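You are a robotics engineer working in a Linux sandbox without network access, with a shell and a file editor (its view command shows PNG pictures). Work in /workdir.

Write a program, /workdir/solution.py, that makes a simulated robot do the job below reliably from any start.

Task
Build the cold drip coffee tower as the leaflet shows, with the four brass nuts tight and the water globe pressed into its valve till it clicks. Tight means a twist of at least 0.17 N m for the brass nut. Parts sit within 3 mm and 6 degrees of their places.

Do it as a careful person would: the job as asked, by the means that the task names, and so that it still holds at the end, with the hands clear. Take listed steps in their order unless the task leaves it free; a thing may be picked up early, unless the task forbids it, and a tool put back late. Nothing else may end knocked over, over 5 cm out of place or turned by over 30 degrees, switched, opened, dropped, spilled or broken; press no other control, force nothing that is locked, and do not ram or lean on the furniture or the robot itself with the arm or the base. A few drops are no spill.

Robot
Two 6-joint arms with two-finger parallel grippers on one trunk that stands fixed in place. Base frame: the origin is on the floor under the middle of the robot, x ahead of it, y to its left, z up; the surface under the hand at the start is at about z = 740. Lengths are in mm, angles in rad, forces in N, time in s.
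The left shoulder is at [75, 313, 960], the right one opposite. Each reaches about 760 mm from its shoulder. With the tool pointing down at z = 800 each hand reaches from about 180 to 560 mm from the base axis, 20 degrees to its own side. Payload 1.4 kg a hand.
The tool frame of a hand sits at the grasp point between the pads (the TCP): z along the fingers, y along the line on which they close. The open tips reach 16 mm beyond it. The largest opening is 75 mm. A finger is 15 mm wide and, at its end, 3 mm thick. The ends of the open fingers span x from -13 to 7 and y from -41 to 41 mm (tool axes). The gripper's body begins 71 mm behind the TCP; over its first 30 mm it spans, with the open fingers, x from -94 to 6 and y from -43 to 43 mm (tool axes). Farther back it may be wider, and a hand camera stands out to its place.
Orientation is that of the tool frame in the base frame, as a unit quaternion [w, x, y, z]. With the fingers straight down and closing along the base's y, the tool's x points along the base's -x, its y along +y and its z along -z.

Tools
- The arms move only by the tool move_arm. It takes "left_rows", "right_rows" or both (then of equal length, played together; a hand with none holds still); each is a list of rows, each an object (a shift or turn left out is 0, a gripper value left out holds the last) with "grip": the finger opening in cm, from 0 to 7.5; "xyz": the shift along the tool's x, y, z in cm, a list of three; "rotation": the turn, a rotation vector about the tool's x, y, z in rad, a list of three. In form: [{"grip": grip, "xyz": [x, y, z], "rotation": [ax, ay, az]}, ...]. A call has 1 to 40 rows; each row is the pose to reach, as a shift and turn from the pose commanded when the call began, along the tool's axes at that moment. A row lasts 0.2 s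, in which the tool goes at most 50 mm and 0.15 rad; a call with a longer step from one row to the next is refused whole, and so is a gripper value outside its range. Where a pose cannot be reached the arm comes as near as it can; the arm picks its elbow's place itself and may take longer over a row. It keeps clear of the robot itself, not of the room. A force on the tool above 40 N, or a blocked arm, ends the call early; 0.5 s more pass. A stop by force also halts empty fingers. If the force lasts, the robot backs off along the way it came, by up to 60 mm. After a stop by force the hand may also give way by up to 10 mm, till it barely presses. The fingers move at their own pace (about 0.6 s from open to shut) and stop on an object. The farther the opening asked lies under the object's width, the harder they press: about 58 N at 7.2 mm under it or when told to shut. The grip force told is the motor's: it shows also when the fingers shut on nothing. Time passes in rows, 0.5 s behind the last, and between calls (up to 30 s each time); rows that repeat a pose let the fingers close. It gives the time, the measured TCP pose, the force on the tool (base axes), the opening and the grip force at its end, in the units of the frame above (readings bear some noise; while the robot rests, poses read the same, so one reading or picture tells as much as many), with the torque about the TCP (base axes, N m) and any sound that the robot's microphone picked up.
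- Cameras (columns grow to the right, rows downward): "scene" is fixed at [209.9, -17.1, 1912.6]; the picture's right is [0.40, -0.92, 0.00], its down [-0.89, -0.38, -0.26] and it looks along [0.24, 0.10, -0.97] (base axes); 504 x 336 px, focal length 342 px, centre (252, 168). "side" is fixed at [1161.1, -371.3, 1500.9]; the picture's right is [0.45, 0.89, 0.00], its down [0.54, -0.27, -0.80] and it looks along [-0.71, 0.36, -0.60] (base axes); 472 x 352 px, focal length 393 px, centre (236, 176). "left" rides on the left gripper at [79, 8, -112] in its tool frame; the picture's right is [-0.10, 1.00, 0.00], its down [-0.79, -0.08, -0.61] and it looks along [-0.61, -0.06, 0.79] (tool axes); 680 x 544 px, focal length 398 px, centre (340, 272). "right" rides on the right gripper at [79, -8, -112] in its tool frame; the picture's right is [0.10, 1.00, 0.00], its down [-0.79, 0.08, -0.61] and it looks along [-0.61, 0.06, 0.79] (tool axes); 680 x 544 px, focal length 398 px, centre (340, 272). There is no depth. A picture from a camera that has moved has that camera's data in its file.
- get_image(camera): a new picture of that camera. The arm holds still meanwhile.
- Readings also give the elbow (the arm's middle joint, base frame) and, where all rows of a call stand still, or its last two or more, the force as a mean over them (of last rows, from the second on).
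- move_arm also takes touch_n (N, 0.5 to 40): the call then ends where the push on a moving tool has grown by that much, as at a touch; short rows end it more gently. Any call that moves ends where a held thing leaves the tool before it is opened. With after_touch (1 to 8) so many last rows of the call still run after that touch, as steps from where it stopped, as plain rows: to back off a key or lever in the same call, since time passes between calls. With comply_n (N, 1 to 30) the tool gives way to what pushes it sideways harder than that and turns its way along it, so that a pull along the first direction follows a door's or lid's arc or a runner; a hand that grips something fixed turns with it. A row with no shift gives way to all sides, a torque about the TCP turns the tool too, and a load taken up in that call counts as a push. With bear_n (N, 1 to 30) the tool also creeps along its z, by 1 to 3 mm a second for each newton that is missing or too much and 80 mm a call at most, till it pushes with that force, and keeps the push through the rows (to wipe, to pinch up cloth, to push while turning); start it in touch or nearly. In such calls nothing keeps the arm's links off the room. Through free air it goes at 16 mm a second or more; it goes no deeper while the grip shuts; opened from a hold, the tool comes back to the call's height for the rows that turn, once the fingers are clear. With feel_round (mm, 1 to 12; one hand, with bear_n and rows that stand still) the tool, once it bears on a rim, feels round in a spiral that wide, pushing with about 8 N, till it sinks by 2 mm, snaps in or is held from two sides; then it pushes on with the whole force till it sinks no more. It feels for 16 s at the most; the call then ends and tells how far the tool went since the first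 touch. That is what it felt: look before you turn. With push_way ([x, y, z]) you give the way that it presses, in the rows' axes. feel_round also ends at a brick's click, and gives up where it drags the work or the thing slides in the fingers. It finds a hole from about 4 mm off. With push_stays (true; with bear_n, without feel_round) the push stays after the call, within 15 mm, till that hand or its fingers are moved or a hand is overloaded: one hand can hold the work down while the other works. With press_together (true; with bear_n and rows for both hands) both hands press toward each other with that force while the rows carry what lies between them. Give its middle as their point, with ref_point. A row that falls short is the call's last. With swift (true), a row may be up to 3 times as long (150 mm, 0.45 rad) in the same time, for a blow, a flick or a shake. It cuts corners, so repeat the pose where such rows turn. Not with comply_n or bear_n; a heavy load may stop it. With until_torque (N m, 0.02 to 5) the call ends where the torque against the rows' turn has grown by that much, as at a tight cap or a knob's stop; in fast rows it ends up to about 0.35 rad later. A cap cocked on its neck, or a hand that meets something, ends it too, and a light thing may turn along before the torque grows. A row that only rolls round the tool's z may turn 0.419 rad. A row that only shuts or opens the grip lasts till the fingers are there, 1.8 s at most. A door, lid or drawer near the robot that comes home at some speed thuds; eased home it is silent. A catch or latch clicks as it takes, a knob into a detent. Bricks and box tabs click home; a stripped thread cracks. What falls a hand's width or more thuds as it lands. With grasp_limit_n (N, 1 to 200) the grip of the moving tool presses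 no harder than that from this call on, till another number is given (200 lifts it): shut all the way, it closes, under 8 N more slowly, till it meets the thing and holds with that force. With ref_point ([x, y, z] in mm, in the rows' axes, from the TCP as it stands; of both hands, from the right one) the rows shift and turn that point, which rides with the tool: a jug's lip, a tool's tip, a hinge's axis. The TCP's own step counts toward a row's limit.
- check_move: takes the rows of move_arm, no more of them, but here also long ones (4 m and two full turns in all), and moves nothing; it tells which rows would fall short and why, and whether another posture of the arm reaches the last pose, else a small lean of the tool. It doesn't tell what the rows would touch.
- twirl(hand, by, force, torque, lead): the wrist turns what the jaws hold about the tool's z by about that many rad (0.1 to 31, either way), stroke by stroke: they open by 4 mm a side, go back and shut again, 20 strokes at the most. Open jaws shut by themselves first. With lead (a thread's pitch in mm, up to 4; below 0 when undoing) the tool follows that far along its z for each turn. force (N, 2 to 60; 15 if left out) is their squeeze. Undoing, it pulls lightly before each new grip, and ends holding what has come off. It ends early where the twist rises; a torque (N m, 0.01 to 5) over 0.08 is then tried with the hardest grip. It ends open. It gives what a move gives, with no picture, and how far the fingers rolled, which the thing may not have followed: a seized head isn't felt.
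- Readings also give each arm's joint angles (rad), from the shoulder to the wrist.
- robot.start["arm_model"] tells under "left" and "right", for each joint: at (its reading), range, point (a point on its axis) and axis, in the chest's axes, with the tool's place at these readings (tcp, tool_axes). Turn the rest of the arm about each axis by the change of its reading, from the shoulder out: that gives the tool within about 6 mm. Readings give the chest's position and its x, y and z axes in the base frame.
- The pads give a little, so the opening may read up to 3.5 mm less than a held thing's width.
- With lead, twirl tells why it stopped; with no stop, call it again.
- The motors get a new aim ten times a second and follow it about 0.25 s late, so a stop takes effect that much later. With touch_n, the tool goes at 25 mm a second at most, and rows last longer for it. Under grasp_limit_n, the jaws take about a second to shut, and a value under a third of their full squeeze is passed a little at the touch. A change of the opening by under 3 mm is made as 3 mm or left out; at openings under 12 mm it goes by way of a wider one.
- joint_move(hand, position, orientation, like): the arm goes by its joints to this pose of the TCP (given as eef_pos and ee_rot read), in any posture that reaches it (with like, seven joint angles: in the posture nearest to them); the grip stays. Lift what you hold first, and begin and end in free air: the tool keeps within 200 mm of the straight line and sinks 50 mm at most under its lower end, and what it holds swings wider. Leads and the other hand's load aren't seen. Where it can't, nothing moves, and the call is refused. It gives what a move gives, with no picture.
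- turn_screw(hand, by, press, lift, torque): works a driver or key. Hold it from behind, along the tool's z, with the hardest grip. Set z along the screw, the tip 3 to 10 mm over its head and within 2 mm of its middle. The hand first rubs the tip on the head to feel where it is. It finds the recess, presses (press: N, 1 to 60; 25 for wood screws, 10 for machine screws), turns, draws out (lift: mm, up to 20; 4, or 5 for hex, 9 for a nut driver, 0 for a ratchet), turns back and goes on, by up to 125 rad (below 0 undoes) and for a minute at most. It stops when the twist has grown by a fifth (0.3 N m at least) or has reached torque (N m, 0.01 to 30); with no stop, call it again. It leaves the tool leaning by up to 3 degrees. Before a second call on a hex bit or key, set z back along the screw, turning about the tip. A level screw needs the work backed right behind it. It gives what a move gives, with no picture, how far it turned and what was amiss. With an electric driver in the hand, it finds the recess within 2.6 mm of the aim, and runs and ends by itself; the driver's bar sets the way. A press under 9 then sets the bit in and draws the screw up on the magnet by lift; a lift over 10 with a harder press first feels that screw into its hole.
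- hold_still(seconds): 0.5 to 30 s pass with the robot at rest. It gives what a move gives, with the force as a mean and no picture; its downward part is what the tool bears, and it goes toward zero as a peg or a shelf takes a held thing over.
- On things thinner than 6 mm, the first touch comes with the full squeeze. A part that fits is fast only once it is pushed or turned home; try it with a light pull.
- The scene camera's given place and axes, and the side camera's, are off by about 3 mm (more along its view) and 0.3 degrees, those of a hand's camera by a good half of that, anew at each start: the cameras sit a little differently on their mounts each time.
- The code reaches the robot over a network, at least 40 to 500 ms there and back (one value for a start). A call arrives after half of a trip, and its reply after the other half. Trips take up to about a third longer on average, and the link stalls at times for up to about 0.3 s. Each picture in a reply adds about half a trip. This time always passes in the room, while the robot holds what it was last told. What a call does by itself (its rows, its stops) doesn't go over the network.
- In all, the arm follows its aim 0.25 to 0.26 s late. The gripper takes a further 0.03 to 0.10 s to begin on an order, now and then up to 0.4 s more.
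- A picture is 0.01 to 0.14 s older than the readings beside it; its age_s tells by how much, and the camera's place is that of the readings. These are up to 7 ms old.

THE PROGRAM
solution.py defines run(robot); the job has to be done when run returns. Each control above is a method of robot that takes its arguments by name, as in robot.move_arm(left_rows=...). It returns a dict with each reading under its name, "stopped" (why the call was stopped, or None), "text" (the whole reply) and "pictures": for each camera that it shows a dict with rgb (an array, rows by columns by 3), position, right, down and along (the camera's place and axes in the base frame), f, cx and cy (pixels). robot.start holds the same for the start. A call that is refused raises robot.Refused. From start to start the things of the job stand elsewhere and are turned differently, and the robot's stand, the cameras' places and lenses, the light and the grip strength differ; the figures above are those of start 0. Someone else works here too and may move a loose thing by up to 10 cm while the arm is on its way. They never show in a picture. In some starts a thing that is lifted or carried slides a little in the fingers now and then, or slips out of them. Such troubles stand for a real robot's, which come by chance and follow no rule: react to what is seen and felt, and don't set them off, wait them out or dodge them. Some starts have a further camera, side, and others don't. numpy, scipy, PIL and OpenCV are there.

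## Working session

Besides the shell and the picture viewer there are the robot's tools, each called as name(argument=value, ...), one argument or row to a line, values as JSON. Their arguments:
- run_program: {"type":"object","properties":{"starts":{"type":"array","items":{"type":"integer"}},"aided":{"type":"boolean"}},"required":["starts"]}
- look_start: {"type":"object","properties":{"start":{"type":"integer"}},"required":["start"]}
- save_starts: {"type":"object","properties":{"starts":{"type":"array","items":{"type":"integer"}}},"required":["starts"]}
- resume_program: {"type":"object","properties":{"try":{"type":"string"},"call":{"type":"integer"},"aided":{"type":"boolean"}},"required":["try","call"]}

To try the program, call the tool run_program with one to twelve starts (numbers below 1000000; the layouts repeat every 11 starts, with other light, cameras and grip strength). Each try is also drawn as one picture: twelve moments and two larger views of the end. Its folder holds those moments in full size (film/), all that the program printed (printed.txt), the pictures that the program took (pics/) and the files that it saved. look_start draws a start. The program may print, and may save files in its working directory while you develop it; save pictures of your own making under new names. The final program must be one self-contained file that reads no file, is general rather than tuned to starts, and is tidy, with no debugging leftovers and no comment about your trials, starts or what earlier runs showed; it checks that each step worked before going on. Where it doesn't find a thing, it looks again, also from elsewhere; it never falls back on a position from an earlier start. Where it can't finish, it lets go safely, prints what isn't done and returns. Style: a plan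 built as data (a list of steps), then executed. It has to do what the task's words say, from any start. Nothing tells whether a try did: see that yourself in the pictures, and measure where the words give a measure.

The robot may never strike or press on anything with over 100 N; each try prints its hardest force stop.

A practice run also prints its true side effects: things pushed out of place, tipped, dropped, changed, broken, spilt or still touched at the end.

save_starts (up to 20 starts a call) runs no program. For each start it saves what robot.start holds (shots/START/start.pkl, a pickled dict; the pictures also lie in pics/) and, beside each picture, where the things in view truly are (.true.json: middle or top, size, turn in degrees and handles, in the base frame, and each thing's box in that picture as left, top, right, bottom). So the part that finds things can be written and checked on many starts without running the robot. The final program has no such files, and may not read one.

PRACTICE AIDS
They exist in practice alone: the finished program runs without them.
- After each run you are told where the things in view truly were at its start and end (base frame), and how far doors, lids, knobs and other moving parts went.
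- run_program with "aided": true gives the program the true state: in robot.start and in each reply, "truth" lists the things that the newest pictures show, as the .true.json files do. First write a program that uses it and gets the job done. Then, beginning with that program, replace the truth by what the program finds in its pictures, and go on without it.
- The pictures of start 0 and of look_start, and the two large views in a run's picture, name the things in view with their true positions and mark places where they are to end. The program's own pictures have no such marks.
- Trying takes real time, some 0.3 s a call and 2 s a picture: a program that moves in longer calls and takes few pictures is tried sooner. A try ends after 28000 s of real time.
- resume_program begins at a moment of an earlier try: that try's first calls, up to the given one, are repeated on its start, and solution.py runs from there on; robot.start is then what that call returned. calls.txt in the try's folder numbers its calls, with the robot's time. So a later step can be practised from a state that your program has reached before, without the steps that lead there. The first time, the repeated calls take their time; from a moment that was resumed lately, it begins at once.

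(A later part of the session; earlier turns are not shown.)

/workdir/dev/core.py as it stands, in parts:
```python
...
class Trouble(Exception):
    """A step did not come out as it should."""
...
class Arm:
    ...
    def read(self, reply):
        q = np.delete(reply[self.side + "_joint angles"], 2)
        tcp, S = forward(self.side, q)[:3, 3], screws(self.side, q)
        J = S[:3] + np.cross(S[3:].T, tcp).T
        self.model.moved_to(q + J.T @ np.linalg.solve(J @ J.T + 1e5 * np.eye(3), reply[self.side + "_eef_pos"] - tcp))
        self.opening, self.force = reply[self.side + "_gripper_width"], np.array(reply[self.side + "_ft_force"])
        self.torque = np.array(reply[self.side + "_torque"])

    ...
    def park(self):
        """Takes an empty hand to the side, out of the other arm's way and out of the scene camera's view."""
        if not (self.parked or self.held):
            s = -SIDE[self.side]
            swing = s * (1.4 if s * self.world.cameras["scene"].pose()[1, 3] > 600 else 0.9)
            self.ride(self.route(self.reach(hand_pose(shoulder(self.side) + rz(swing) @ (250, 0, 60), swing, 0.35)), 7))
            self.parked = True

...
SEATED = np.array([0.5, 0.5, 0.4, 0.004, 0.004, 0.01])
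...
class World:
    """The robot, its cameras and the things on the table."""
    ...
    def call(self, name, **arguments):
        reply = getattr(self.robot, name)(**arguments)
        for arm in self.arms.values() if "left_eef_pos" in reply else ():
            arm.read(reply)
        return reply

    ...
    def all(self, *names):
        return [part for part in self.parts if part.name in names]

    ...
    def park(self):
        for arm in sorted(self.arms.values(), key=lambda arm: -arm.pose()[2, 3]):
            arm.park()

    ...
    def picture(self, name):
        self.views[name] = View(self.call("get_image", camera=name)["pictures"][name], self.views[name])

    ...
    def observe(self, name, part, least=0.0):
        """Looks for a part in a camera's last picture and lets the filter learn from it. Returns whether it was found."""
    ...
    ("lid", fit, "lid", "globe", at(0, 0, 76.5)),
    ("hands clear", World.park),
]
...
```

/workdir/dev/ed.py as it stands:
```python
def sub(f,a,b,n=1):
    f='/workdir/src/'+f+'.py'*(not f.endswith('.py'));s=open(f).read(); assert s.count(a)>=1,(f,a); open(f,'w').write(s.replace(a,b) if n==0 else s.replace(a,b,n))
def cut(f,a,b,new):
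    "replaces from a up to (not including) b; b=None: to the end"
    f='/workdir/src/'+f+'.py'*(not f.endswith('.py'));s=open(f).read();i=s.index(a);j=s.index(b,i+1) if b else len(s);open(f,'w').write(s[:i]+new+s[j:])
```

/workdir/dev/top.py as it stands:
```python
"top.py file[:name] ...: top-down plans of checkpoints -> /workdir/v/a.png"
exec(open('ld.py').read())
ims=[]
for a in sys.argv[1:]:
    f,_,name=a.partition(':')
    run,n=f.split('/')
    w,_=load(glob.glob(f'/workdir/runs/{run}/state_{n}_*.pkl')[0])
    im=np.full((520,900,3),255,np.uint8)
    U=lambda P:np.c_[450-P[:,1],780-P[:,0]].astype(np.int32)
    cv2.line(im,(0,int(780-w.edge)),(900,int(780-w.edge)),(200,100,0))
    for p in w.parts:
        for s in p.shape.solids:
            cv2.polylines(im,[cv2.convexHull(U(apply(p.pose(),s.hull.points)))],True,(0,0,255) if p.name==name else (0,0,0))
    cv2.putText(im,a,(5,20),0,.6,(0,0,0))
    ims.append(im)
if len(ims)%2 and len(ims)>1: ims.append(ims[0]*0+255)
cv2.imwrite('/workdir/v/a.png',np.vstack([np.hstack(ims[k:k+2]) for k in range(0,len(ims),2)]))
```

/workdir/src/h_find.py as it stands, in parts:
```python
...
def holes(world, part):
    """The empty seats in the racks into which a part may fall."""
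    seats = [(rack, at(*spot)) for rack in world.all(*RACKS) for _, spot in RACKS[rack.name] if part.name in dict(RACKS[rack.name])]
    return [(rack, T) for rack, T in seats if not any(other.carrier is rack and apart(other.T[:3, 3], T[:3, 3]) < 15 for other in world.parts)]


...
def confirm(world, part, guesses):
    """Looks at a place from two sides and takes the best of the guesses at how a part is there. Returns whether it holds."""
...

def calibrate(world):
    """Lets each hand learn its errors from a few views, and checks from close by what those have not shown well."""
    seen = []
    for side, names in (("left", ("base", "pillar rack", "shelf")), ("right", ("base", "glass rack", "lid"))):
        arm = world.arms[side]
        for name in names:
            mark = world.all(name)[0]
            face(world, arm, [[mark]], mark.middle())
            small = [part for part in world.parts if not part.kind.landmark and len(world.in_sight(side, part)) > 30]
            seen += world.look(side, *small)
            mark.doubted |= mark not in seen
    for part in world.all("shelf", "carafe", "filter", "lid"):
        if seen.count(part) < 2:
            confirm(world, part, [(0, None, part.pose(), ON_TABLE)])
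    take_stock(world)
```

```bash
cd /workdir/dev; export OMP_NUM_THREADS=1; cat > e5.py <<'E'
from ed import *
sub('h_find','''def calibrate(world):''','''def inspect(world):
    """Takes the hands away and makes sure that the tower stands, up to its lid."""
    lid = world.all("lid")[0]
    world.park()
    world.picture("scene")
    if not (lid.fitted and (world.observe("scene", lid) or confirm(world, lid, [(0, lid.carrier, lid.T, SEATED)]))):
        raise Trouble("the lid is no longer on the tower")
    world.park()


def calibrate(world):''')
sub('z_plan','("hands clear", World.park)','("last check", inspect)')
s=open('/workdir/src/h_find.py').read()
i=s.index('def inspect(world)');j=s.index('def calibrate(world)')
s=s[:i]+s[j:].rstrip('\n')+'\n\n\n'+s[i:j].rstrip('\n')+'\n'
open('/workdir/src/h_find.py','w').write(s)
E
python3 e5.py; python3 build.py; python3 lint.py; cat x9.py; (timeout 500 python3 dry2.py 5 0.05 48 51 > /tmp/a1.txt 2>&1 &) ; timeout 500 python3 dry2.py 6 0.05 52 55 > /tmp/a2.txt 2>&1; sleep 20; grep -v "^  \[" /tmp/a1.txt /tmp/a2.txt | cut -c1-170 | tail -40
```

```text
undefined set()
unused set()
unused attr set()
2257 lines; long: 9 max 143
_run = run
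@guarded
def run(robot): _run(robot)
/tmp/a1.txt:start 48
/tmp/a1.txt:lower shelf: the shelf is not where it should be
/tmp/a1.txt:      ['fit', 'place'] 
/tmp/a1.txt:lid: the lid is not where it should be
/tmp/a1.txt:      ['fit', 'place'] 
/tmp/a1.txt:  end 69s sim 1466 mishaps 2 gaps [25.964 27.54  29.389]
/tmp/a1.txt:start 51
/tmp/a1.txt:pale pillar 3: the pale pillar is not where it should be
/tmp/a1.txt:      ['fit', 'fetch', 'pick', 'pick'] 
/tmp/a1.txt:pale pillar 2: the pale pillar is not where it should be
/tmp/a1.txt:      ['fit', 'place'] 
/tmp/a1.txt:  end 75s sim 1524 mishaps 2 gaps [25.782 27.836 29.579]
/tmp/a2.txt:start 52
/tmp/a2.txt:base: the nut is not where it should be
/tmp/a2.txt:      ['bring_base', 'set_aside', 'pick', 'pick'] 
/tmp/a2.txt:pale pillar 3: the pale pillar is not where it should be
/tmp/a2.txt:      ['fit', 'fetch', 'pick', 'pick'] 
/tmp/a2.txt:nut 3: the nut is not where it should be
/tmp/a2.txt:      ['screw', 'fit', 'place'] 
/tmp/a2.txt:globe: the globe does not go home
/tmp/a2.txt:      ['fit', 'place'] 
/tmp/a2.txt:  end 71s sim 1572 mishaps 4 gaps [16.684 27.805 29.922]
/tmp/a2.txt:start 55
/tmp/a2.txt:pale pillar 1: the pale pillar is not where it should be
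/tmp/a2.txt:      ['fit', 'fetch', 'pick', 'pick'] 
/tmp/a2.txt:globe: the globe does not go home
/tmp/a2.txt:      ['fit', 'place'] 
/tmp/a2.txt:  end 70s sim 1478 mishaps 2 gaps [17.757 27.324 28.983]
```

```bash
cd /workdir; sed -i 's/def inspect(world)/def last_check(world)/; s/("last check", inspect)/("last check", last_check)/' src/h_find.py src/z_plan.py; python3 dev/build.py dev/common.py dev/x9.py; cd dev; python3 lint.py; cp -r ../src src_036
```

```text
undefined set()
unused set()
unused attr set()
2257 lines; long: 9 max 143
```

run_program(
  starts=[71,72,73,74,75,76,77,78,79,80,81,82],
)

```text
start 71: the program ran to its end; ended at 2549 s after 978 calls; force stops 0; side effects: none; picture: runs/036_start71/film.png
truly, at the start (base frame, mm): stone tower base middle [506.0, 78.0, 754.0], turned -107.0 degrees; amber carafe middle [513.0, -141.0, 785.0], turned -94.0 degrees; dark pillar middle [372.0, 389.0, 825.0], turned -97.0 degrees; pale pillar middle [422.0, 383.0, 825.0], turned -97.0 degrees; dark pillar middle [366.0, 339.0, 825.0], turned -97.0 degrees; pale pillar middle [416.0, 334.0, 825.0], turned -97.0 degrees; dark pillar middle [360.0, 290.0, 825.0], turned -97.0 degrees; pale pillar middle [410.0, 284.0, 825.0], turned -97.0 degrees; dark pillar middle [355.0, 240.0, 825.0], turned -97.0 degrees; pale pillar middle [404.0, 234.0, 825.0], turned -97.0 degrees; tower shelf middle [565.0, 262.0, 746.0], turned 3.0 degrees; tower shelf middle [600.0, 415.0, 746.0], turned -1.0 degrees; glass grounds cup middle [689.0, -29.0, 796.0], turned -90.0 degrees; white filter disc middle [396.0, -144.0, 778.0], turned -123.0 degrees; brass drip valve middle [689.0, -111.0, 777.0], turned -90.0 degrees; globe lid middle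 [504.0, -276.0, 756.0], turned -83.0 degrees
truly, at the end (base frame, mm): stone tower base middle [419.0, 0.0, 754.0], turned -62.0 degrees; amber carafe middle [418.0, 0.0, 808.0], turned -64.0 degrees; dark pillar middle [346.0, 41.0, 829.0], turned -153.0 degrees; pale pillar middle [346.0, 41.0, 961.0], turned -156.0 degrees; dark pillar middle [425.0, 83.0, 829.0], turned -153.0 degrees; pale pillar middle [413.0, -83.0, 961.0], turned -156.0 degrees; dark pillar middle [413.0, -83.0, 829.0], turned -153.0 degrees; pale pillar middle [425.0, 83.0, 961.0], turned -156.0 degrees; dark pillar middle [492.0, -40.0, 829.0], turned -153.0 degrees; pale pillar middle [492.0, -40.0, 961.0], turned -155.0 degrees; tower shelf middle [419.0, 0.0, 1011.0], turned -62.0 degrees; tower shelf middle [419.0, 0.0, 889.0], turned -62.0 degrees; glass grounds cup middle [419.0, 0.0, 911.0], turned -80.0 degrees; white filter disc middle [419.0, -1.0, 936.0], turned -108.0 degrees; brass drip valve middle [420.0, -1.0, 1014.0], turned -62.0 degrees; globe lid middle [419.0, 1.0, 1135.0], turned -41.0 degrees
calls 978 clock 2548.7 real 7088

start 72: the program ran to its end; ended at 2307 s after 981 calls; force stops 0; side effects: none; picture: runs/036_start72/film.png
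truly, at the start (base frame, mm): stone tower base middle [494.0, 19.0, 754.0], turned -83.0 degrees; amber carafe middle [404.0, -143.0, 785.0], turned -79.0 degrees; dark pillar middle [331.0, 345.0, 825.0], turned -86.0 degrees; pale pillar middle [380.0, 348.0, 825.0], turned -86.0 degrees; dark pillar middle [334.0, 295.0, 825.0], turned -86.0 degrees; pale pillar middle [384.0, 298.0, 825.0], turned -86.0 degrees; dark pillar middle [338.0, 245.0, 825.0], turned -86.0 degrees; pale pillar middle [388.0, 249.0, 825.0], turned -86.0 degrees; dark pillar middle [342.0, 195.0, 825.0], turned -86.0 degrees; pale pillar middle [392.0, 199.0, 825.0], turned -86.0 degrees; tower shelf middle [562.0, 205.0, 746.0], turned 6.0 degrees; tower shelf middle [522.0, 362.0, 746.0], turned -5.0 degrees; glass grounds cup middle [600.0, -169.0, 796.0], turned -60.0 degrees; white filter disc middle [480.0, -245.0, 778.0], turned -89.0 degrees; brass drip valve middle [640.0, -240.0, 777.0], turned -60.0 degrees; globe lid middle [488.0, -374.0, 756.0], turned -122.0 degrees
truly, at the end (base frame, mm): stone tower base middle [432.0, 0.0, 754.0], turned -44.0 degrees; dark pillar middle [351.0, 17.0, 829.0], turned -136.0 degrees; pale pillar middle [351.0, 17.0, 961.0], turned -138.0 degrees; pale pillar middle [414.0, 81.0, 961.0], turned -138.0 degrees; pale pillar middle [514.0, -17.0, 961.0], turned -137.0 degrees; tower shelf middle [432.0, 0.0, 1011.0], turned -44.0 degrees; tower shelf middle [433.0, 0.0, 889.0], turned -44.0 degrees; glass grounds cup middle [432.0, 1.0, 911.0], turned -28.0 degrees; white filter disc middle [432.0, 1.0, 936.0], turned -71.0 degrees; brass drip valve middle [434.0, -2.0, 1014.0], turned -44.0 degrees; globe lid middle [433.0, 0.0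, 1135.0], turned -76.0 degrees; brass nut middle [414.0, 81.0, 1025.0], turned -100.0 degrees; brass nut middle [514.0, -17.0, 1025.0], turned -163.0 degrees; brass nut middle [451.0, -81.0, 1025.0], turned -74.0 degrees; brass nut middle [351.0, 17.0, 1025.0], turned -131.0 degrees; glass water globe middle [433.0, 0.0, 1074.0], turned -71.0 degrees
calls 981 clock 2307.0 real 7192

start 73: the program ran to its end; ended at 2567 s after 1029 calls; force stops 0; side effects: none; picture: runs/036_start73/film.png
truly, at the start (base frame, mm): stone tower base middle [505.0, 37.0, 754.0], turned -79.0 degrees; amber carafe middle [449.0, -140.0, 785.0], turned -93.0 degrees; dark pillar middle [345.0, 347.0, 825.0], turned -89.0 degrees; pale pillar middle [395.0, 348.0, 825.0], turned -89.0 degrees; dark pillar middle [346.0, 297.0, 825.0], turned -89.0 degrees; pale pillar middle [396.0, 298.0, 825.0], turned -89.0 degrees; dark pillar middle [347.0, 247.0, 825.0], turned -89.0 degrees; pale pillar middle [397.0, 248.0, 825.0], turned -89.0 degrees; dark pillar middle [348.0, 197.0, 825.0], turned -89.0 degrees; pale pillar middle [398.0, 198.0, 825.0], turned -89.0 degrees; tower shelf middle [573.0, 222.0, 746.0], turned -5.0 degrees; tower shelf middle [564.0, 381.0, 746.0], turned -3.0 degrees; glass grounds cup middle [651.0, -120.0, 796.0], turned -98.0 degrees; white filter disc middle [525.0, -236.0, 778.0], turned -129.0 degrees; brass drip valve middle [640.0, -201.0, 777.0], turned -98.0 degrees; globe lid middle [462.0, -371.0, 756.0], turned -66.0 degrees
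truly, at the end (base frame, mm): stone tower base middle [424.0, 18.0, 754.0], turned -58.0 degrees; dark pillar middle [348.0, 54.0, 829.0], turned -150.0 degrees; pale pillar middle [348.0, 54.0, 961.0], turned -152.0 degrees; dark pillar middle [423.0, -65.0, 829.0], turned -150.0 degrees; pale pillar middle [423.0, -65.0, 961.0], turned -152.0 degrees; dark pillar middle [425.0, 101.0, 829.0], turned -150.0 degrees; pale pillar middle [499.0, -17.0, 961.0], turned -152.0 degrees; dark pillar middle [499.0, -17.0, 829.0], turned -150.0 degrees; pale pillar middle [425.0, 101.0, 961.0], turned -152.0 degrees; tower shelf middle [424.0, 18.0, 1011.0], turned -58.0 degrees; tower shelf middle [424.0, 18.0, 889.0], turned -58.0 degrees; glass grounds cup middle [424.0, 19.0, 911.0], turned -73.0 degrees; white filter disc middle [423.0, 19.0, 936.0], turned -97.0 degrees; brass drip valve middle [425.0, 16.0, 1014.0], turned -57.0 degrees; globe lid middle [424.0, 18.0, 1135.0], turned -2.0 degrees; brass nut middle [348.0, 54.0, 1025.0], turned 171.0 degrees
calls 1029 clock 2566.3 real 7371

start 74: the program ran to its end; ended at 2672 s after 1008 calls; force stops 0; side effects: none; picture: runs/036_start74/film.png
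truly, at the start (base frame, mm): stone tower base middle [676.0, 12.0, 754.0], turned -65.0 degrees; amber carafe middle [520.0, -128.0, 785.0], turned -85.0 degrees; dark pillar middle [433.0, 353.0, 825.0], turned -79.0 degrees; pale pillar middle [482.0, 363.0, 825.0], turned -79.0 degrees; dark pillar middle [443.0, 304.0, 825.0], turned -79.0 degrees; pale pillar middle [492.0, 313.0, 825.0], turned -79.0 degrees; dark pillar middle [452.0, 255.0, 825.0], turned -79.0 degrees; pale pillar middle [501.0, 264.0, 825.0], turned -79.0 degrees; dark pillar middle [462.0, 206.0, 825.0], turned -79.0 degrees; pale pillar middle [511.0, 215.0, 825.0], turned -79.0 degrees; tower shelf middle [637.0, 224.0, 746.0], turned -2.0 degrees; tower shelf middle [689.0, 403.0, 746.0], turned -1.0 degrees; glass grounds cup middle [730.0, -162.0, 796.0], turned -63.0 degrees; white filter disc middle [446.0, -232.0, 778.0], turned -116.0 degrees; brass drip valve middle [768.0, -235.0, 777.0], turned -63.0 degrees; globe lid middle [473.0, -327.0, 756.0], turned -84.0 degrees
truly, at the end (base frame, mm): stone tower base middle [470.0, 18.0, 754.0], turned -66.0 degrees; amber carafe middle [469.0, 19.0, 808.0], turned -64.0 degrees; dark pillar middle [457.0, -64.0, 829.0], turned -158.0 degrees; pale pillar middle [457.0, -64.0, 961.0], turned -160.0 degrees; dark pillar middle [400.0, 64.0, 829.0], turned -158.0 degrees; pale pillar middle [400.0, 64.0, 961.0], turned -160.0 degrees; dark pillar middle [539.0, -27.0, 829.0], turned -158.0 degrees; pale pillar middle [539.0, -27.0, 961.0], turned -160.0 degrees; dark pillar middle [482.0, 101.0, 829.0], turned -158.0 degrees; pale pillar middle [482.0, 101.0, 961.0], turned -160.0 degrees; tower shelf middle [470.0, 18.0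, 1011.0], turned -66.0 degrees; tower shelf middle [470.0, 18.0, 889.0], turned -66.0 degrees; glass grounds cup middle [470.0, 18.0, 911.0], turned -36.0 degrees; white filter disc middle [469.0, 17.0, 936.0], turned -73.0 degrees; brass drip valve middle [470.0, 17.0, 1014.0], turned -65.0 degrees; globe lid middle [469.0, 18.0, 1135.0], turned -45.0 degrees
calls 1008 clock 2670.9 real 7414

start 75: the program ran to its end; ended at 2314 s after 984 calls; force stops 0; side effects: none; picture: runs/036_start75/film.png
truly, at the start (base frame, mm): stone tower base middle [568.0, 28.0, 754.0], turned -109.0 degrees; amber carafe middle [519.0, -220.0, 785.0], turned -60.0 degrees; dark pillar middle [343.0, 332.0, 825.0], turned -72.0 degrees; pale pillar middle [390.0, 347.0, 825.0], turned -72.0 degrees; dark pillar middle [358.0, 284.0, 825.0], turned -72.0 degrees; pale pillar middle [405.0, 299.0, 825.0], turned -72.0 degrees; dark pillar middle [373.0, 236.0, 825.0], turned -72.0 degrees; pale pillar middle [420.0, 251.0, 825.0], turned -72.0 degrees; dark pillar middle [388.0, 189.0, 825.0], turned -72.0 degrees; pale pillar middle [435.0, 204.0, 825.0], turned -72.0 degrees; tower shelf middle [577.0, 221.0, 746.0], turned 8.0 degrees; tower shelf middle [578.0, 408.0, 746.0], turned -11.0 degrees; glass grounds cup middle [663.0, -157.0, 796.0], turned -97.0 degrees; white filter disc middle [412.0, -224.0, 778.0], turned -121.0 degrees; brass drip valve middle [654.0, -238.0, 777.0], turned -97.0 degrees; globe lid middle [421.0, -345.0, 756.0], turned -97.0 degrees
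truly, at the end (base frame, mm): stone tower base middle [406.0, 9.0, 754.0], turned -57.0 degrees; amber carafe middle [405.0, 9.0, 808.0], turned -42.0 degrees; dark pillar middle [407.0, -74.0, 829.0], turned -149.0 degrees; pale pillar middle [407.0, -74.0, 961.0], turned -151.0 degrees; dark pillar middle [330.0, 43.0, 829.0], turned -149.0 degrees; pale pillar middle [330.0, 43.0, 961.0], turned -151.0 degrees; dark pillar middle [482.0, -25.0, 829.0], turned -148.0 degrees; pale pillar middle [482.0, -25.0, 961.0], turned -151.0 degrees; dark pillar middle [405.0, 92.0, 829.0], turned -149.0 degrees; pale pillar middle [405.0, 92.0, 961.0], turned -151.0 degrees; tower shelf middle [406.0, 9.0, 1011.0], turned -57.0 degrees; tower shelf middle [406.0, 9.0, 889.0], turned -57.0 degrees; glass grounds cup middle [405.0, 9.0, 911.0], turned -72.0 degrees; white filter disc middle [405.0, 8.0, 936.0], turned -102.0 degrees; brass drip valve middle [407.0, 7.0, 1014.0], turned -56.0 degrees; globe lid middle [406.0, 9.0, 1135.0], turned -49.0 degrees
calls 984 clock 2314.2 real 6438

start 76: the program ran to its end; ended at 2566 s after 1017 calls; force stops 0; side effects: none; picture: runs/036_start76/film.png
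truly, at the start (base frame, mm): stone tower base middle [570.0, 10.0, 754.0], turned -106.0 degrees; amber carafe middle [403.0, -146.0, 785.0], turned -81.0 degrees; dark pillar middle [393.0, 384.0, 825.0], turned -112.0 degrees; pale pillar middle [439.0, 365.0, 825.0], turned -112.0 degrees; dark pillar middle [374.0, 337.0, 825.0], turned -112.0 degrees; pale pillar middle [421.0, 319.0, 825.0], turned -112.0 degrees; dark pillar middle [355.0, 291.0, 825.0], turned -112.0 degrees; pale pillar middle [402.0, 272.0, 825.0], turned -112.0 degrees; dark pillar middle [337.0, 245.0, 825.0], turned -112.0 degrees; pale pillar middle [383.0, 226.0, 825.0], turned -112.0 degrees; tower shelf middle [626.0, 206.0, 746.0], turned 4.0 degrees; tower shelf middle [596.0, 390.0, 746.0], turned -10.0 degrees; glass grounds cup middle [603.0, -176.0, 796.0], turned -78.0 degrees; white filter disc middle [393.0, -252.0, 778.0], turned -90.0 degrees; brass drip valve middle [620.0, -256.0, 777.0], turned -78.0 degrees; globe lid middle [496.0, -246.0, 756.0], turned -78.0 degrees
truly, at the end (base frame, mm): stone tower base middle [426.0, -2.0, 754.0], turned -43.0 degrees; amber carafe middle [426.0, -2.0, 808.0], turned -78.0 degrees; dark pillar middle [344.0, 12.0, 829.0], turned -134.0 degrees; pale pillar middle [344.0, 12.0, 961.0], turned -136.0 degrees; dark pillar middle [447.0, -83.0, 829.0], turned -134.0 degrees; pale pillar middle [447.0, -83.0, 961.0], turned -137.0 degrees; dark pillar middle [405.0, 78.0, 829.0], turned -134.0 degrees; pale pillar middle [405.0, 78.0, 961.0], turned -136.0 degrees; dark pillar middle [508.0, -17.0, 829.0], turned -134.0 degrees; pale pillar middle [508.0, -17.0, 961.0], turned -136.0 degrees; tower shelf middle [426.0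, -2.0, 889.0], turned -43.0 degrees; tower shelf middle [426.0, -2.0, 1011.0], turned -43.0 degrees; glass grounds cup middle [426.0, -2.0, 911.0], turned -57.0 degrees; brass drip valve middle [428.0, -4.0, 1014.0], turned -42.0 degrees; globe lid middle [426.0, -2.0, 1135.0], turned -60.0 degrees; brass nut middle [405.0, 78.0, 1025.0], turned -65.0 degrees
calls 1017 clock 2565.2 real 7303

start 77: the program ran to its end; ended at 2402 s after 1010 calls; force stops 0; side effects: none; picture: runs/036_start77/film.png
truly, at the start (base frame, mm): stone tower base middle [507.0, 21.0, 754.0], turned -82.0 degrees; amber carafe middle [440.0, -147.0, 785.0], turned -102.0 degrees; dark pillar middle [390.0, 399.0, 825.0], turned -94.0 degrees; pale pillar middle [440.0, 396.0, 825.0], turned -94.0 degrees; dark pillar middle [386.0, 349.0, 825.0], turned -94.0 degrees; pale pillar middle [436.0, 346.0, 825.0], turned -94.0 degrees; dark pillar middle [383.0, 300.0, 825.0], turned -94.0 degrees; pale pillar middle [433.0, 296.0, 825.0], turned -94.0 degrees; dark pillar middle [379.0, 250.0, 825.0], turned -94.0 degrees; pale pillar middle [429.0, 246.0, 825.0], turned -94.0 degrees; tower shelf middle [635.0, 226.0, 746.0], turned -2.0 degrees; tower shelf middle [584.0, 385.0, 746.0], turned -7.0 degrees; glass grounds cup middle [659.0, -15.0, 796.0], turned -68.0 degrees; white filter disc middle [544.0, -144.0, 778.0], turned -71.0 degrees; brass drip valve middle [691.0, -90.0, 777.0], turned -68.0 degrees; globe lid middle [520.0, -346.0, 756.0], turned -79.0 degrees
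truly, at the end (base frame, mm): stone tower base middle [429.0, 6.0, 754.0], turned -43.0 degrees; amber carafe middle [428.0, 6.0, 808.0], turned -72.0 degrees; dark pillar middle [347.0, 22.0, 829.0], turned -135.0 degrees; pale pillar middle [347.0, 22.0, 961.0], turned -137.0 degrees; dark pillar middle [448.0, -75.0, 829.0], turned -135.0 degrees; pale pillar middle [448.0, -75.0, 961.0], turned -137.0 degrees; dark pillar middle [510.0, -9.0, 829.0], turned -135.0 degrees; pale pillar middle [510.0, -9.0, 961.0], turned -137.0 degrees; dark pillar middle [409.0, 87.0, 829.0], turned -135.0 degrees; pale pillar middle [409.0, 87.0, 961.0], turned -137.0 degrees; tower shelf middle [429.0, 6.0, 889.0], turned -43.0 degrees; tower shelf middle [429.0, 6.0, 1011.0], turned -43.0 degrees; glass grounds cup middle [428.0, 6.0, 911.0], turned -75.0 degrees; white filter disc middle [429.0, 6.0, 936.0], turned -54.0 degrees; brass drip valve middle [430.0, 4.0, 1014.0], turned -42.0 degrees; globe lid middle [429.0, 6.0, 1135.0], turned -47.0 degrees
calls 1010 clock 2402.1 real 6974

start 78: the program ran to its end; ended at 2548 s after 955 calls; force stops 0; side effects: none; picture: runs/036_start78/film.png
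truly, at the start (base frame, mm): stone tower base middle [494.0, 31.0, 754.0], turned -87.0 degrees; amber carafe middle [507.0, -214.0, 785.0], turned -91.0 degrees; dark pillar middle [373.0, 373.0, 825.0], turned -91.0 degrees; pale pillar middle [423.0, 373.0, 825.0], turned -91.0 degrees; dark pillar middle [372.0, 323.0, 825.0], turned -91.0 degrees; pale pillar middle [422.0, 323.0, 825.0], turned -91.0 degrees; dark pillar middle [372.0, 273.0, 825.0], turned -91.0 degrees; pale pillar middle [422.0, 273.0, 825.0], turned -91.0 degrees; dark pillar middle [371.0, 223.0, 825.0], turned -91.0 degrees; pale pillar middle [421.0, 223.0, 825.0], turned -91.0 degrees; tower shelf middle [558.0, 213.0, 746.0], turned -5.0 degrees; tower shelf middle [567.0, 371.0, 746.0], turned -5.0 degrees; glass grounds cup middle [657.0, -65.0, 796.0], turned -77.0 degrees; white filter disc middle [420.0, -253.0, 778.0], turned -67.0 degrees; brass drip valve middle [675.0, -145.0, 777.0], turned -77.0 degrees; globe lid middle [382.0, -338.0, 756.0], turned -112.0 degrees
truly, at the end (base frame, mm): stone tower base middle [420.0, 7.0, 754.0], turned -55.0 degrees; amber carafe middle [421.0, 6.0, 808.0], turned -72.0 degrees; pale pillar middle [343.0, 38.0, 961.0], turned -149.0 degrees; dark pillar middle [417.0, 90.0, 829.0], turned -147.0 degrees; pale pillar middle [423.0, -77.0, 961.0], turned -149.0 degrees; dark pillar middle [423.0, -77.0, 829.0], turned -147.0 degrees; pale pillar middle [497.0, -25.0, 961.0], turned -149.0 degrees; dark pillar middle [497.0, -25.0, 829.0], turned -147.0 degrees; pale pillar middle [417.0, 90.0, 961.0], turned -149.0 degrees; tower shelf middle [420.0, 7.0, 1011.0], turned -55.0 degrees; tower shelf middle [420.0, 7.0, 889.0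], turned -55.0 degrees; glass grounds cup middle [420.0, 7.0, 911.0], turned -55.0 degrees; white filter disc middle [420.0, 7.0, 936.0], turned -32.0 degrees; brass drip valve middle [422.0, 5.0, 1014.0], turned -56.0 degrees; globe lid middle [420.0, 7.0, 1135.0], turned -48.0 degrees; brass nut middle [417.0, 90.0, 1025.0], turned -46.0 degrees
calls 955 clock 2547.7 real 7084

start 79: the program ran to its end; ended at 2556 s after 1060 calls; force stops 0; side effects: none; picture: runs/036_start79/film.png
truly, at the start (base frame, mm): stone tower base middle [572.0, 33.0, 754.0], turned -72.0 degrees; amber carafe middle [452.0, -136.0, 785.0], turned -64.0 degrees; dark pillar middle [368.0, 349.0, 825.0], turned -96.0 degrees; pale pillar middle [418.0, 343.0, 825.0], turned -96.0 degrees; dark pillar middle [363.0, 299.0, 825.0], turned -96.0 degrees; pale pillar middle [412.0, 294.0, 825.0], turned -96.0 degrees; dark pillar middle [357.0, 250.0, 825.0], turned -96.0 degrees; pale pillar middle [407.0, 244.0, 825.0], turned -96.0 degrees; dark pillar middle [351.0, 200.0, 825.0], turned -96.0 degrees; pale pillar middle [401.0, 194.0, 825.0], turned -96.0 degrees; tower shelf middle [551.0, 217.0, 746.0], turned 3.0 degrees; tower shelf middle [578.0, 390.0, 746.0], turned 7.0 degrees; glass grounds cup middle [591.0, -188.0, 796.0], turned -82.0 degrees; white filter disc middle [450.0, -243.0, 778.0], turned -66.0 degrees; brass drip valve middle [602.0, -269.0, 777.0], turned -82.0 degrees; globe lid middle [485.0, -367.0, 756.0], turned -74.0 degrees
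truly, at the end (base frame, mm): stone tower base middle [430.0, 9.0, 754.0], turned -31.0 degrees; amber carafe middle [429.0, 9.0, 808.0], turned -47.0 degrees; dark pillar middle [467.0, -65.0, 829.0], turned -122.0 degrees; pale pillar middle [347.0, 6.0, 961.0], turned -124.0 degrees; dark pillar middle [347.0, 6.0, 829.0], turned -123.0 degrees; pale pillar middle [393.0, 84.0, 961.0], turned -125.0 degrees; dark pillar middle [513.0, 13.0, 829.0], turned -122.0 degrees; pale pillar middle [467.0, -65.0, 961.0], turned -124.0 degrees; dark pillar middle [393.0, 84.0, 829.0], turned -122.0 degrees; pale pillar middle [513.0, 12.0, 961.0], turned -124.0 degrees; tower shelf middle [430.0, 10.0, 1011.0], turned -31.0 degrees; tower shelf middle [430.0, 10.0, 889.0], turned -31.0 degrees; glass grounds cup middle [430.0, 10.0, 911.0], turned -46.0 degrees; white filter disc middle [429.0, 10.0, 936.0], turned -36.0 degrees; brass drip valve middle [431.0, 9.0, 1014.0], turned -31.0 degrees; globe lid middle [430.0, 10.0, 1135.0], turned -29.0 degrees
calls 1060 clock 2555.4 real 7910

start 80: the program ran to its end; ended at 2340 s after 1004 calls; force stops 0; side effects: none; picture: runs/036_start80/film.png
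truly, at the start (base frame, mm): stone tower base middle [563.0, 30.0, 754.0], turned -116.0 degrees; amber carafe middle [432.0, -150.0, 785.0], turned -93.0 degrees; dark pillar middle [362.0, 344.0, 825.0], turned -80.0 degrees; pale pillar middle [411.0, 352.0, 825.0], turned -80.0 degrees; dark pillar middle [370.0, 294.0, 825.0], turned -80.0 degrees; pale pillar middle [420.0, 303.0, 825.0], turned -80.0 degrees; dark pillar middle [379.0, 245.0, 825.0], turned -80.0 degrees; pale pillar middle [428.0, 253.0, 825.0], turned -80.0 degrees; dark pillar middle [387.0, 196.0, 825.0], turned -80.0 degrees; pale pillar middle [436.0, 204.0, 825.0], turned -80.0 degrees; tower shelf middle [605.0, 223.0, 746.0], turned 1.0 degrees; tower shelf middle [625.0, 371.0, 746.0], turned 4.0 degrees; glass grounds cup middle [541.0, -195.0, 796.0], turned -84.0 degrees; white filter disc middle [445.0, -264.0, 778.0], turned -100.0 degrees; brass drip valve middle [549.0, -276.0, 777.0], turned -84.0 degrees; globe lid middle [445.0, -361.0, 756.0], turned -84.0 degrees
truly, at the end (base frame, mm): stone tower base middle [422.0, -3.0, 754.0], turned -47.0 degrees; amber carafe middle [422.0, -3.0, 808.0], turned -63.0 degrees; dark pillar middle [437.0, -85.0, 829.0], turned -139.0 degrees; pale pillar middle [437.0, -85.0, 961.0], turned -141.0 degrees; dark pillar middle [341.0, 17.0, 829.0], turned -138.0 degrees; pale pillar middle [342.0, 17.0, 961.0], turned -140.0 degrees; dark pillar middle [407.0, 78.0, 829.0], turned -139.0 degrees; pale pillar middle [503.0, -24.0, 961.0], turned -141.0 degrees; dark pillar middle [503.0, -24.0, 829.0], turned -139.0 degrees; pale pillar middle [407.0, 78.0, 961.0], turned -141.0 degrees; tower shelf middle [422.0, -3.0,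 1011.0], turned -47.0 degrees; tower shelf middle [422.0, -3.0, 889.0], turned -47.0 degrees; glass grounds cup middle [422.0, -3.0, 911.0], turned -47.0 degrees; white filter disc middle [422.0, -4.0, 936.0], turned -57.0 degrees; brass drip valve middle [424.0, -5.0, 1014.0], turned -47.0 degrees; globe lid middle [423.0, -4.0, 1135.0], turned -21.0 degrees
calls 1004 clock 2339.7 real 6780

start 81: the program ran to its end; ended at 2514 s after 1069 calls; force stops 0; side effects: none; picture: runs/036_start81/film.png
truly, at the start (base frame, mm): stone tower base middle [522.0, 19.0, 754.0], turned -106.0 degrees; amber carafe middle [388.0, -139.0, 785.0], turned -95.0 degrees; dark pillar middle [397.0, 405.0, 825.0], turned -96.0 degrees; pale pillar middle [447.0, 400.0, 825.0], turned -96.0 degrees; dark pillar middle [392.0, 355.0, 825.0], turned -96.0 degrees; pale pillar middle [442.0, 350.0, 825.0], turned -96.0 degrees; dark pillar middle [387.0, 305.0, 825.0], turned -96.0 degrees; pale pillar middle [437.0, 300.0, 825.0], turned -96.0 degrees; dark pillar middle [382.0, 255.0, 825.0], turned -96.0 degrees; pale pillar middle [432.0, 251.0, 825.0], turned -96.0 degrees; tower shelf middle [598.0, 202.0, 746.0], turned 0.0 degrees; tower shelf middle [589.0, 396.0, 746.0], turned -2.0 degrees; glass grounds cup middle [545.0, -156.0, 796.0], turned -91.0 degrees; white filter disc middle [393.0, -250.0, 778.0], turned -81.0 degrees; brass drip valve middle [544.0, -238.0, 777.0], turned -91.0 degrees; globe lid middle [407.0, -337.0, 756.0], turned -69.0 degrees
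truly, at the end (base frame, mm): stone tower base middle [426.0, 10.0, 754.0], turned -50.0 degrees; amber carafe middle [427.0, 10.0, 808.0], turned -81.0 degrees; dark pillar middle [347.0, 35.0, 829.0], turned -141.0 degrees; dark pillar middle [436.0, -73.0, 829.0], turned -142.0 degrees; pale pillar middle [436.0, -73.0, 961.0], turned -144.0 degrees; dark pillar middle [505.0, -15.0, 829.0], turned -142.0 degrees; pale pillar middle [506.0, -15.0, 961.0], turned -144.0 degrees; dark pillar middle [416.0, 93.0, 829.0], turned -143.0 degrees; pale pillar middle [416.0, 92.0, 961.0], turned -144.0 degrees; tower shelf middle [426.0, 10.0, 889.0], turned -50.0 degrees; tower shelf middle [426.0, 10.0, 1011.0], turned -50.0 degrees; glass grounds cup middle [426.0, 10.0, 911.0], turned -65.0 degrees; brass drip valve middle [543.0, -238.0, 777.0], turned -91.0 degrees; globe lid middle [407.0, -337.0, 756.0], turned -69.0 degrees; brass nut middle [416.0, 92.0, 1025.0], turned -148.0 degrees; brass nut middle [436.0, -73.0, 1025.0], turned -141.0 degrees
calls 1069 clock 2514.2 real 6378

start 82: the program ran to its end; ended at 2538 s after 1059 calls; force stops 0; side effects: none; picture: runs/036_start82/film.png
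truly, at the start (base frame, mm): stone tower base middle [506.0, 78.0, 754.0], turned -107.0 degrees; amber carafe middle [513.0, -141.0, 785.0], turned -94.0 degrees; dark pillar middle [372.0, 389.0, 825.0], turned -97.0 degrees; pale pillar middle [422.0, 383.0, 825.0], turned -97.0 degrees; dark pillar middle [366.0, 339.0, 825.0], turned -97.0 degrees; pale pillar middle [416.0, 334.0, 825.0], turned -97.0 degrees; dark pillar middle [360.0, 290.0, 825.0], turned -97.0 degrees; pale pillar middle [410.0, 284.0, 825.0], turned -97.0 degrees; dark pillar middle [355.0, 240.0, 825.0], turned -97.0 degrees; pale pillar middle [404.0, 234.0, 825.0], turned -97.0 degrees; tower shelf middle [565.0, 262.0, 746.0], turned 3.0 degrees; tower shelf middle [600.0, 415.0, 746.0], turned -1.0 degrees; glass grounds cup middle [689.0, -29.0, 796.0], turned -90.0 degrees; white filter disc middle [396.0, -144.0, 778.0], turned -123.0 degrees; brass drip valve middle [689.0, -111.0, 777.0], turned -90.0 degrees; globe lid middle [504.0, -276.0, 756.0], turned -83.0 degrees
truly, at the end (base frame, mm): stone tower base middle [425.0, 8.0, 754.0], turned -66.0 degrees; amber carafe middle [424.0, 9.0, 808.0], turned -68.0 degrees; pale pillar middle [355.0, 54.0, 961.0], turned -160.0 degrees; dark pillar middle [355.0, 54.0, 829.0], turned -158.0 degrees; dark pillar middle [437.0, 91.0, 829.0], turned -158.0 degrees; pale pillar middle [437.0, 91.0, 961.0], turned -160.0 degrees; dark pillar middle [495.0, -37.0, 829.0], turned -157.0 degrees; pale pillar middle [495.0, -37.0, 961.0], turned -160.0 degrees; tower shelf middle [425.0, 8.0, 1011.0], turned -66.0 degrees; tower shelf middle [425.0, 8.0, 889.0], turned -66.0 degrees; glass grounds cup middle [425.0, 8.0, 911.0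], turned -82.0 degrees; white filter disc middle [425.0, 8.0, 936.0], turned -112.0 degrees; brass drip valve middle [425.0, 7.0, 1014.0], turned -65.0 degrees; globe lid middle [424.0, 8.0, 1135.0], turned -44.0 degrees; brass nut middle [437.0, 91.0, 1025.0], turned -126.0 degrees; brass nut middle [355.0, 54.0, 1025.0], turned -87.0 degrees
calls 1059 clock 2537.4 real 7145
```

```bash
cd /workdir/dev; cat mis.sh; for s in $(seq 71 82); do echo "== $s: $(cat ../runs/036_start$s/printed.txt | grep -v '^calls' | tr '\n' '|' | cut -c1-50)"; grep -v "^      \|^  File\|^    \|Traceback\|Trouble\|^\[" ../runs/036_start$s/out.txt | uniq -c | tr '\n' '|' | tr -s ' '; echo; done
```

```text
#!/bin/bash
for d in ../runs/$1_start*; do echo "== ${d##*start}: $(grep -E '^[a-z].*: ' $d/out.txt | uniq -c | tr '\n' ';' | sed 's/  */ /g' | cut -c1-420)"; done
== 71: 
 1 The tower is built.|
== 72: 
 1 base: the nut is not where it should be| 1 The tower is built.|
== 73: 
 1 base: the base is not where it should be| 1 The tower is built.|
== 74: 
 1 The tower is built.|
== 75: 
 1 The tower is built.|
== 76: 
 1 The tower is built.|
== 77: 
 1 upper shelf: the shelf slipped from the fingers| 1 nut 3: the nut is not where it should be| 1 The tower is built.|
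== 78: 
 1 The tower is built.|
== 79: 
 1 nut 1: the nut is not where it should be| 1 The tower is built.|
== 80: 
 1 nut 2: the nut slipped from the fingers| 1 lid: the lid slipped from the fingers| 1 The tower is built.|
== 81: 
 1 upper shelf: the nut is not where it should be| 1 nut 4: the nut is out of reach| 1 nut 4: the nut is not where it should be| 1 nut 4: the nut is out of reach| 2 nut 4: the nut is nowhere to be seen| 3 nut 4: the nut is out of reach| 1 nut 4: the nut is not where it should be| 1 nut 4: the nut is nowhere to be seen| 1 Not done: nut 4, valve, globe, lid, last check|
== 82: 
 1 upper shelf: the nut is not where it should be| 1 nut 3: the nut slipped from the fingers| 1 nut 4: the nut does not go home| 1 The tower is built.|
```

```bash
cd /workdir/dev; F='^      \|^  File\|^    \|Traceback\|Trouble'; grep -v "$F" ../runs/036_start81/out.txt | grep -n -i "aside\|confirm\|nut is\|base at\|nudge\|MISHAP\|STOP\|SLID\|fit nut" | cut -c1-130 | head -70; grep -i "thud" ../runs/036_start81/calls.txt | head -3
```

```text
1:[21 t48] confirm filter [ 396.68 -246.95  778.03] 0.01 [1.51]
2:[24 t51] confirm lid [ 409.76 -334.61  756.01] 0.01 [1.47]
3:[28 t58] confirm carafe [ 390.59 -134.87  785.17] 0.02 [1.21]
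4:[36 t80] confirm filter [ 349.02 -216.15  778.05] 0.02 [1.48, -0.12, -0.12, -0.12]
5:[39 t89] aside left [344. 160. 740.] 0.0 0.0 
6:[39 t89] fit nut left 0.25 16.0 [-1.2   0.69 19.79] 24 0.0
13:[60 t133] confirm nut [344.51 160.14 748.25] 0.0 [1.58, 1.09, 1.01, 0.87]
14:[62 t139] aside left [474. 500. 740.] 0.0 0.0 
15:[62 t139] fit nut left 0.26 16.0 [-1.2   0.69 19.79] 24 0.0
22:[87 t199] confirm nut [477.86 499.28 748.26] 0.0 [1.44, 0.96, 0.38, 0.35]
35:[121 t250] base at [427.69  14.07 739.93] -50.15
59:[203 t429] SLID dark pillar 0.2 [0.67 0.54] 1.38 [-0.13  0.39  0.66] [-0.26  0.37  0.17] 18.9
146:upper shelf: the nut is not where it should be
147:[464 t959] MISHAP
148:[472 t983] confirm nut [410.36 472.5  748.25] 0.0 [0.0, -0.0, -0.12, -0.12]
149:[477 t997] confirm nut [431.42  86.04 907.23] 89.92 [0.82, 0.82, 0.58, 0.56]
159:[503 t1051] fit nut right 0.57 44.0 [-5.97 -3.45 17.72] 24 0.0
177:[602 t1334] fit nut right 0.46 44.0 [-4.88 -4.88 17.72] 24 0.0
192:[673 t1529] fit nut left 0.4 37.0 [-4.87 -2.81 18.49] 24 0.0
208:nut 4: the nut is out of reach
209:[764 t1750] MISHAP
210:[770 t1772] confirm nut [507.08 -29.14 903.91] 180.0 [0.92, -0.0, -0.12, -0.12]
211:[772 t1778] aside right [ 364. -230.  740.] 0.0 1.74 
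212:[772 t1778] fit nut right 2.48 147.0 [-2.13 -7.93 -1.27] 24 180.0
213:nut 4: the nut is not where it should be
214:[778 t1803] MISHAP
215:[787 t1826] confirm nut [483.36   0.44 907.45] 89.78 [0.96, 0.41, 0.39, 0.38]
216:nut 4: the nut is out of reach
217:[793 t1834] MISHAP
218:[799 t1857] confirm nut [495.03 -13.71 907.4 ] 89.84 [0.43, 0.34, -0.0, -0.12]
219:[802 t1868] confirm nut [483.7    0.69 907.45] 89.76 [0.0, -0.0, -0.12, -0.12]
220:[805 t1875] confirm nut [435.22   0.83 771.65] 0.0 [-0.0, -0.0, -0.0, -0.0]
221:[809 t1891] confirm nut [498.6  -45.93 907.22] 89.95 [0.46, 0.44, 0.42, 0.3]
222:[812 t1899] confirm nut [ 506.47  -12.96 1026.18] 0.0 [1.4, 1.36, 1.26, 0.86]
223:[817 t1909] confirm nut [ 506.69  -12.05 1026.36] 0.0 [1.24, -0.12, -0.12, -0.12]
224:[821 t1921] confirm nut [428.71 -19.21 774.07] 153.01 [0.44, 0.43, 0.38, 0.38]
225:[825 t1929] confirm nut [383.16 -30.   903.94] 0.0 [-0.0, -0.12, -0.12, -0.12]
226:nut 4: the nut is nowhere to be seen
227:[845 t1972] MISHAP
228:[853 t1992] confirm nut [448.16 -22.78 907.73] 89.89 [0.35, 0.31, -0.0, -0.12]
229:[856 t1996] confirm nut [483.7    0.69 907.45] 89.76 [0.0, -0.0, -0.12, -0.12]
230:[859 t2003] confirm nut [435.25   0.82 771.61] 0.0 [-0.0, -0.0, -0.0, -0.0]
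231:[863 t2018] confirm nut [491.5  -44.96 907.25] 89.99 [0.61, 0.53, 0.32, -0.0]
232:[867 t2029] confirm nut [ 507.35  -13.57 1026.22] 0.0 [1.42, 1.39, 1.29, 0.95]
233:[872 t2039] confirm nut [ 505.96  -12.99 1026.42] 0.0 [0.58, -0.12, -0.12, -0.12]
234:[876 t2052] confirm nut [439.02 -19.12 775.16] 90.13 [0.48, 0.41, -0.0, -0.12]
235:[879 t2058] confirm nut [383.14 -30.06 903.98] 0.0 [-0.0, -0.12, -0.12, -0.12]
236:nut 4: the nut is nowhere to be seen
237:[899 t2101] MISHAP
238:[907 t2122] confirm nut [482.72   3.64 907.32] 89.81 [0.33, -0.0, -0.12, -0.12]
239:[911 t2128] confirm nut [510.96  -4.98 907.46] 89.77 [0.45, -0.0, -0.12, -0.12]
240:[914 t2138] confirm nut [504.73 -17.28 771.57] 0.0 [0.52, -0.0, -0.0, -0.0]
241:[918 t2153] confirm nut [485.11  42.29 907.24] 90.28 [1.18, 0.95, 0.59, 0.57]
242:nut 4: the nut is out of reach
243:[924 t2158] MISHAP
244:[930 t2180] confirm nut [478.84 -16.16 904.08] 180.0 [0.31, -0.0, -0.12, -0.12]
245:[933 t2183] confirm nut [490.87  39.07 907.42] 90.28 [0.0, -0.0, -0.12, -0.12]
246:[937 t2193] confirm nut [447.64  38.13 771.57] 180.0 [1.04, 1.01, 0.94, 0.92]
247:[941 t2200] confirm nut [458.31  19.95 903.99] 0.0 [-0.0, -0.0, -0.12, -0.12]
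248:[945 t2208] confirm nut [ 506.56  -13.65 1026.28] 0.0 [0.73, 0.42, 0.36, 0.29]
249:[950 t2218] confirm nut [ 505.94  -13.19 1026.47] 0.0 [0.6, 0.32, -0.12, -0.12]
250:[954 t2231] confirm nut [443.27 -66.77 773.77] 153.01 [0.32, -0.0, -0.12, -0.12]
251:[958 t2238] confirm nut [365.11  30.27 907.31] 90.16 [1.78, 1.74, 1.74, 1.46]
252:nut 4: the nut is out of reach
253:[965 t2252] MISHAP
254:[971 t2280] confirm nut [468.11   2.36 904.11] 0.0 [-0.0, -0.12, -0.12, -0.12]
255:[975 t2291] confirm nut [365.64  30.25 907.3 ] 90.28 [0.0, -0.0, -0.12, -0.12]
256:[979 t2304] confirm nut [398.05  29.94 771.52] 180.0 [1.18, 1.18, 1.09, 0.49]
257:[983 t2315] confirm nut [341.83  45.19 907.46] 89.91 [0.97, 0.93, 0.47, 0.44]
258:[987 t2327] confirm nut [ 419.95   45.56 1029.84] 89.91 [0.47, -0.0, -0.0, -0.0]
```

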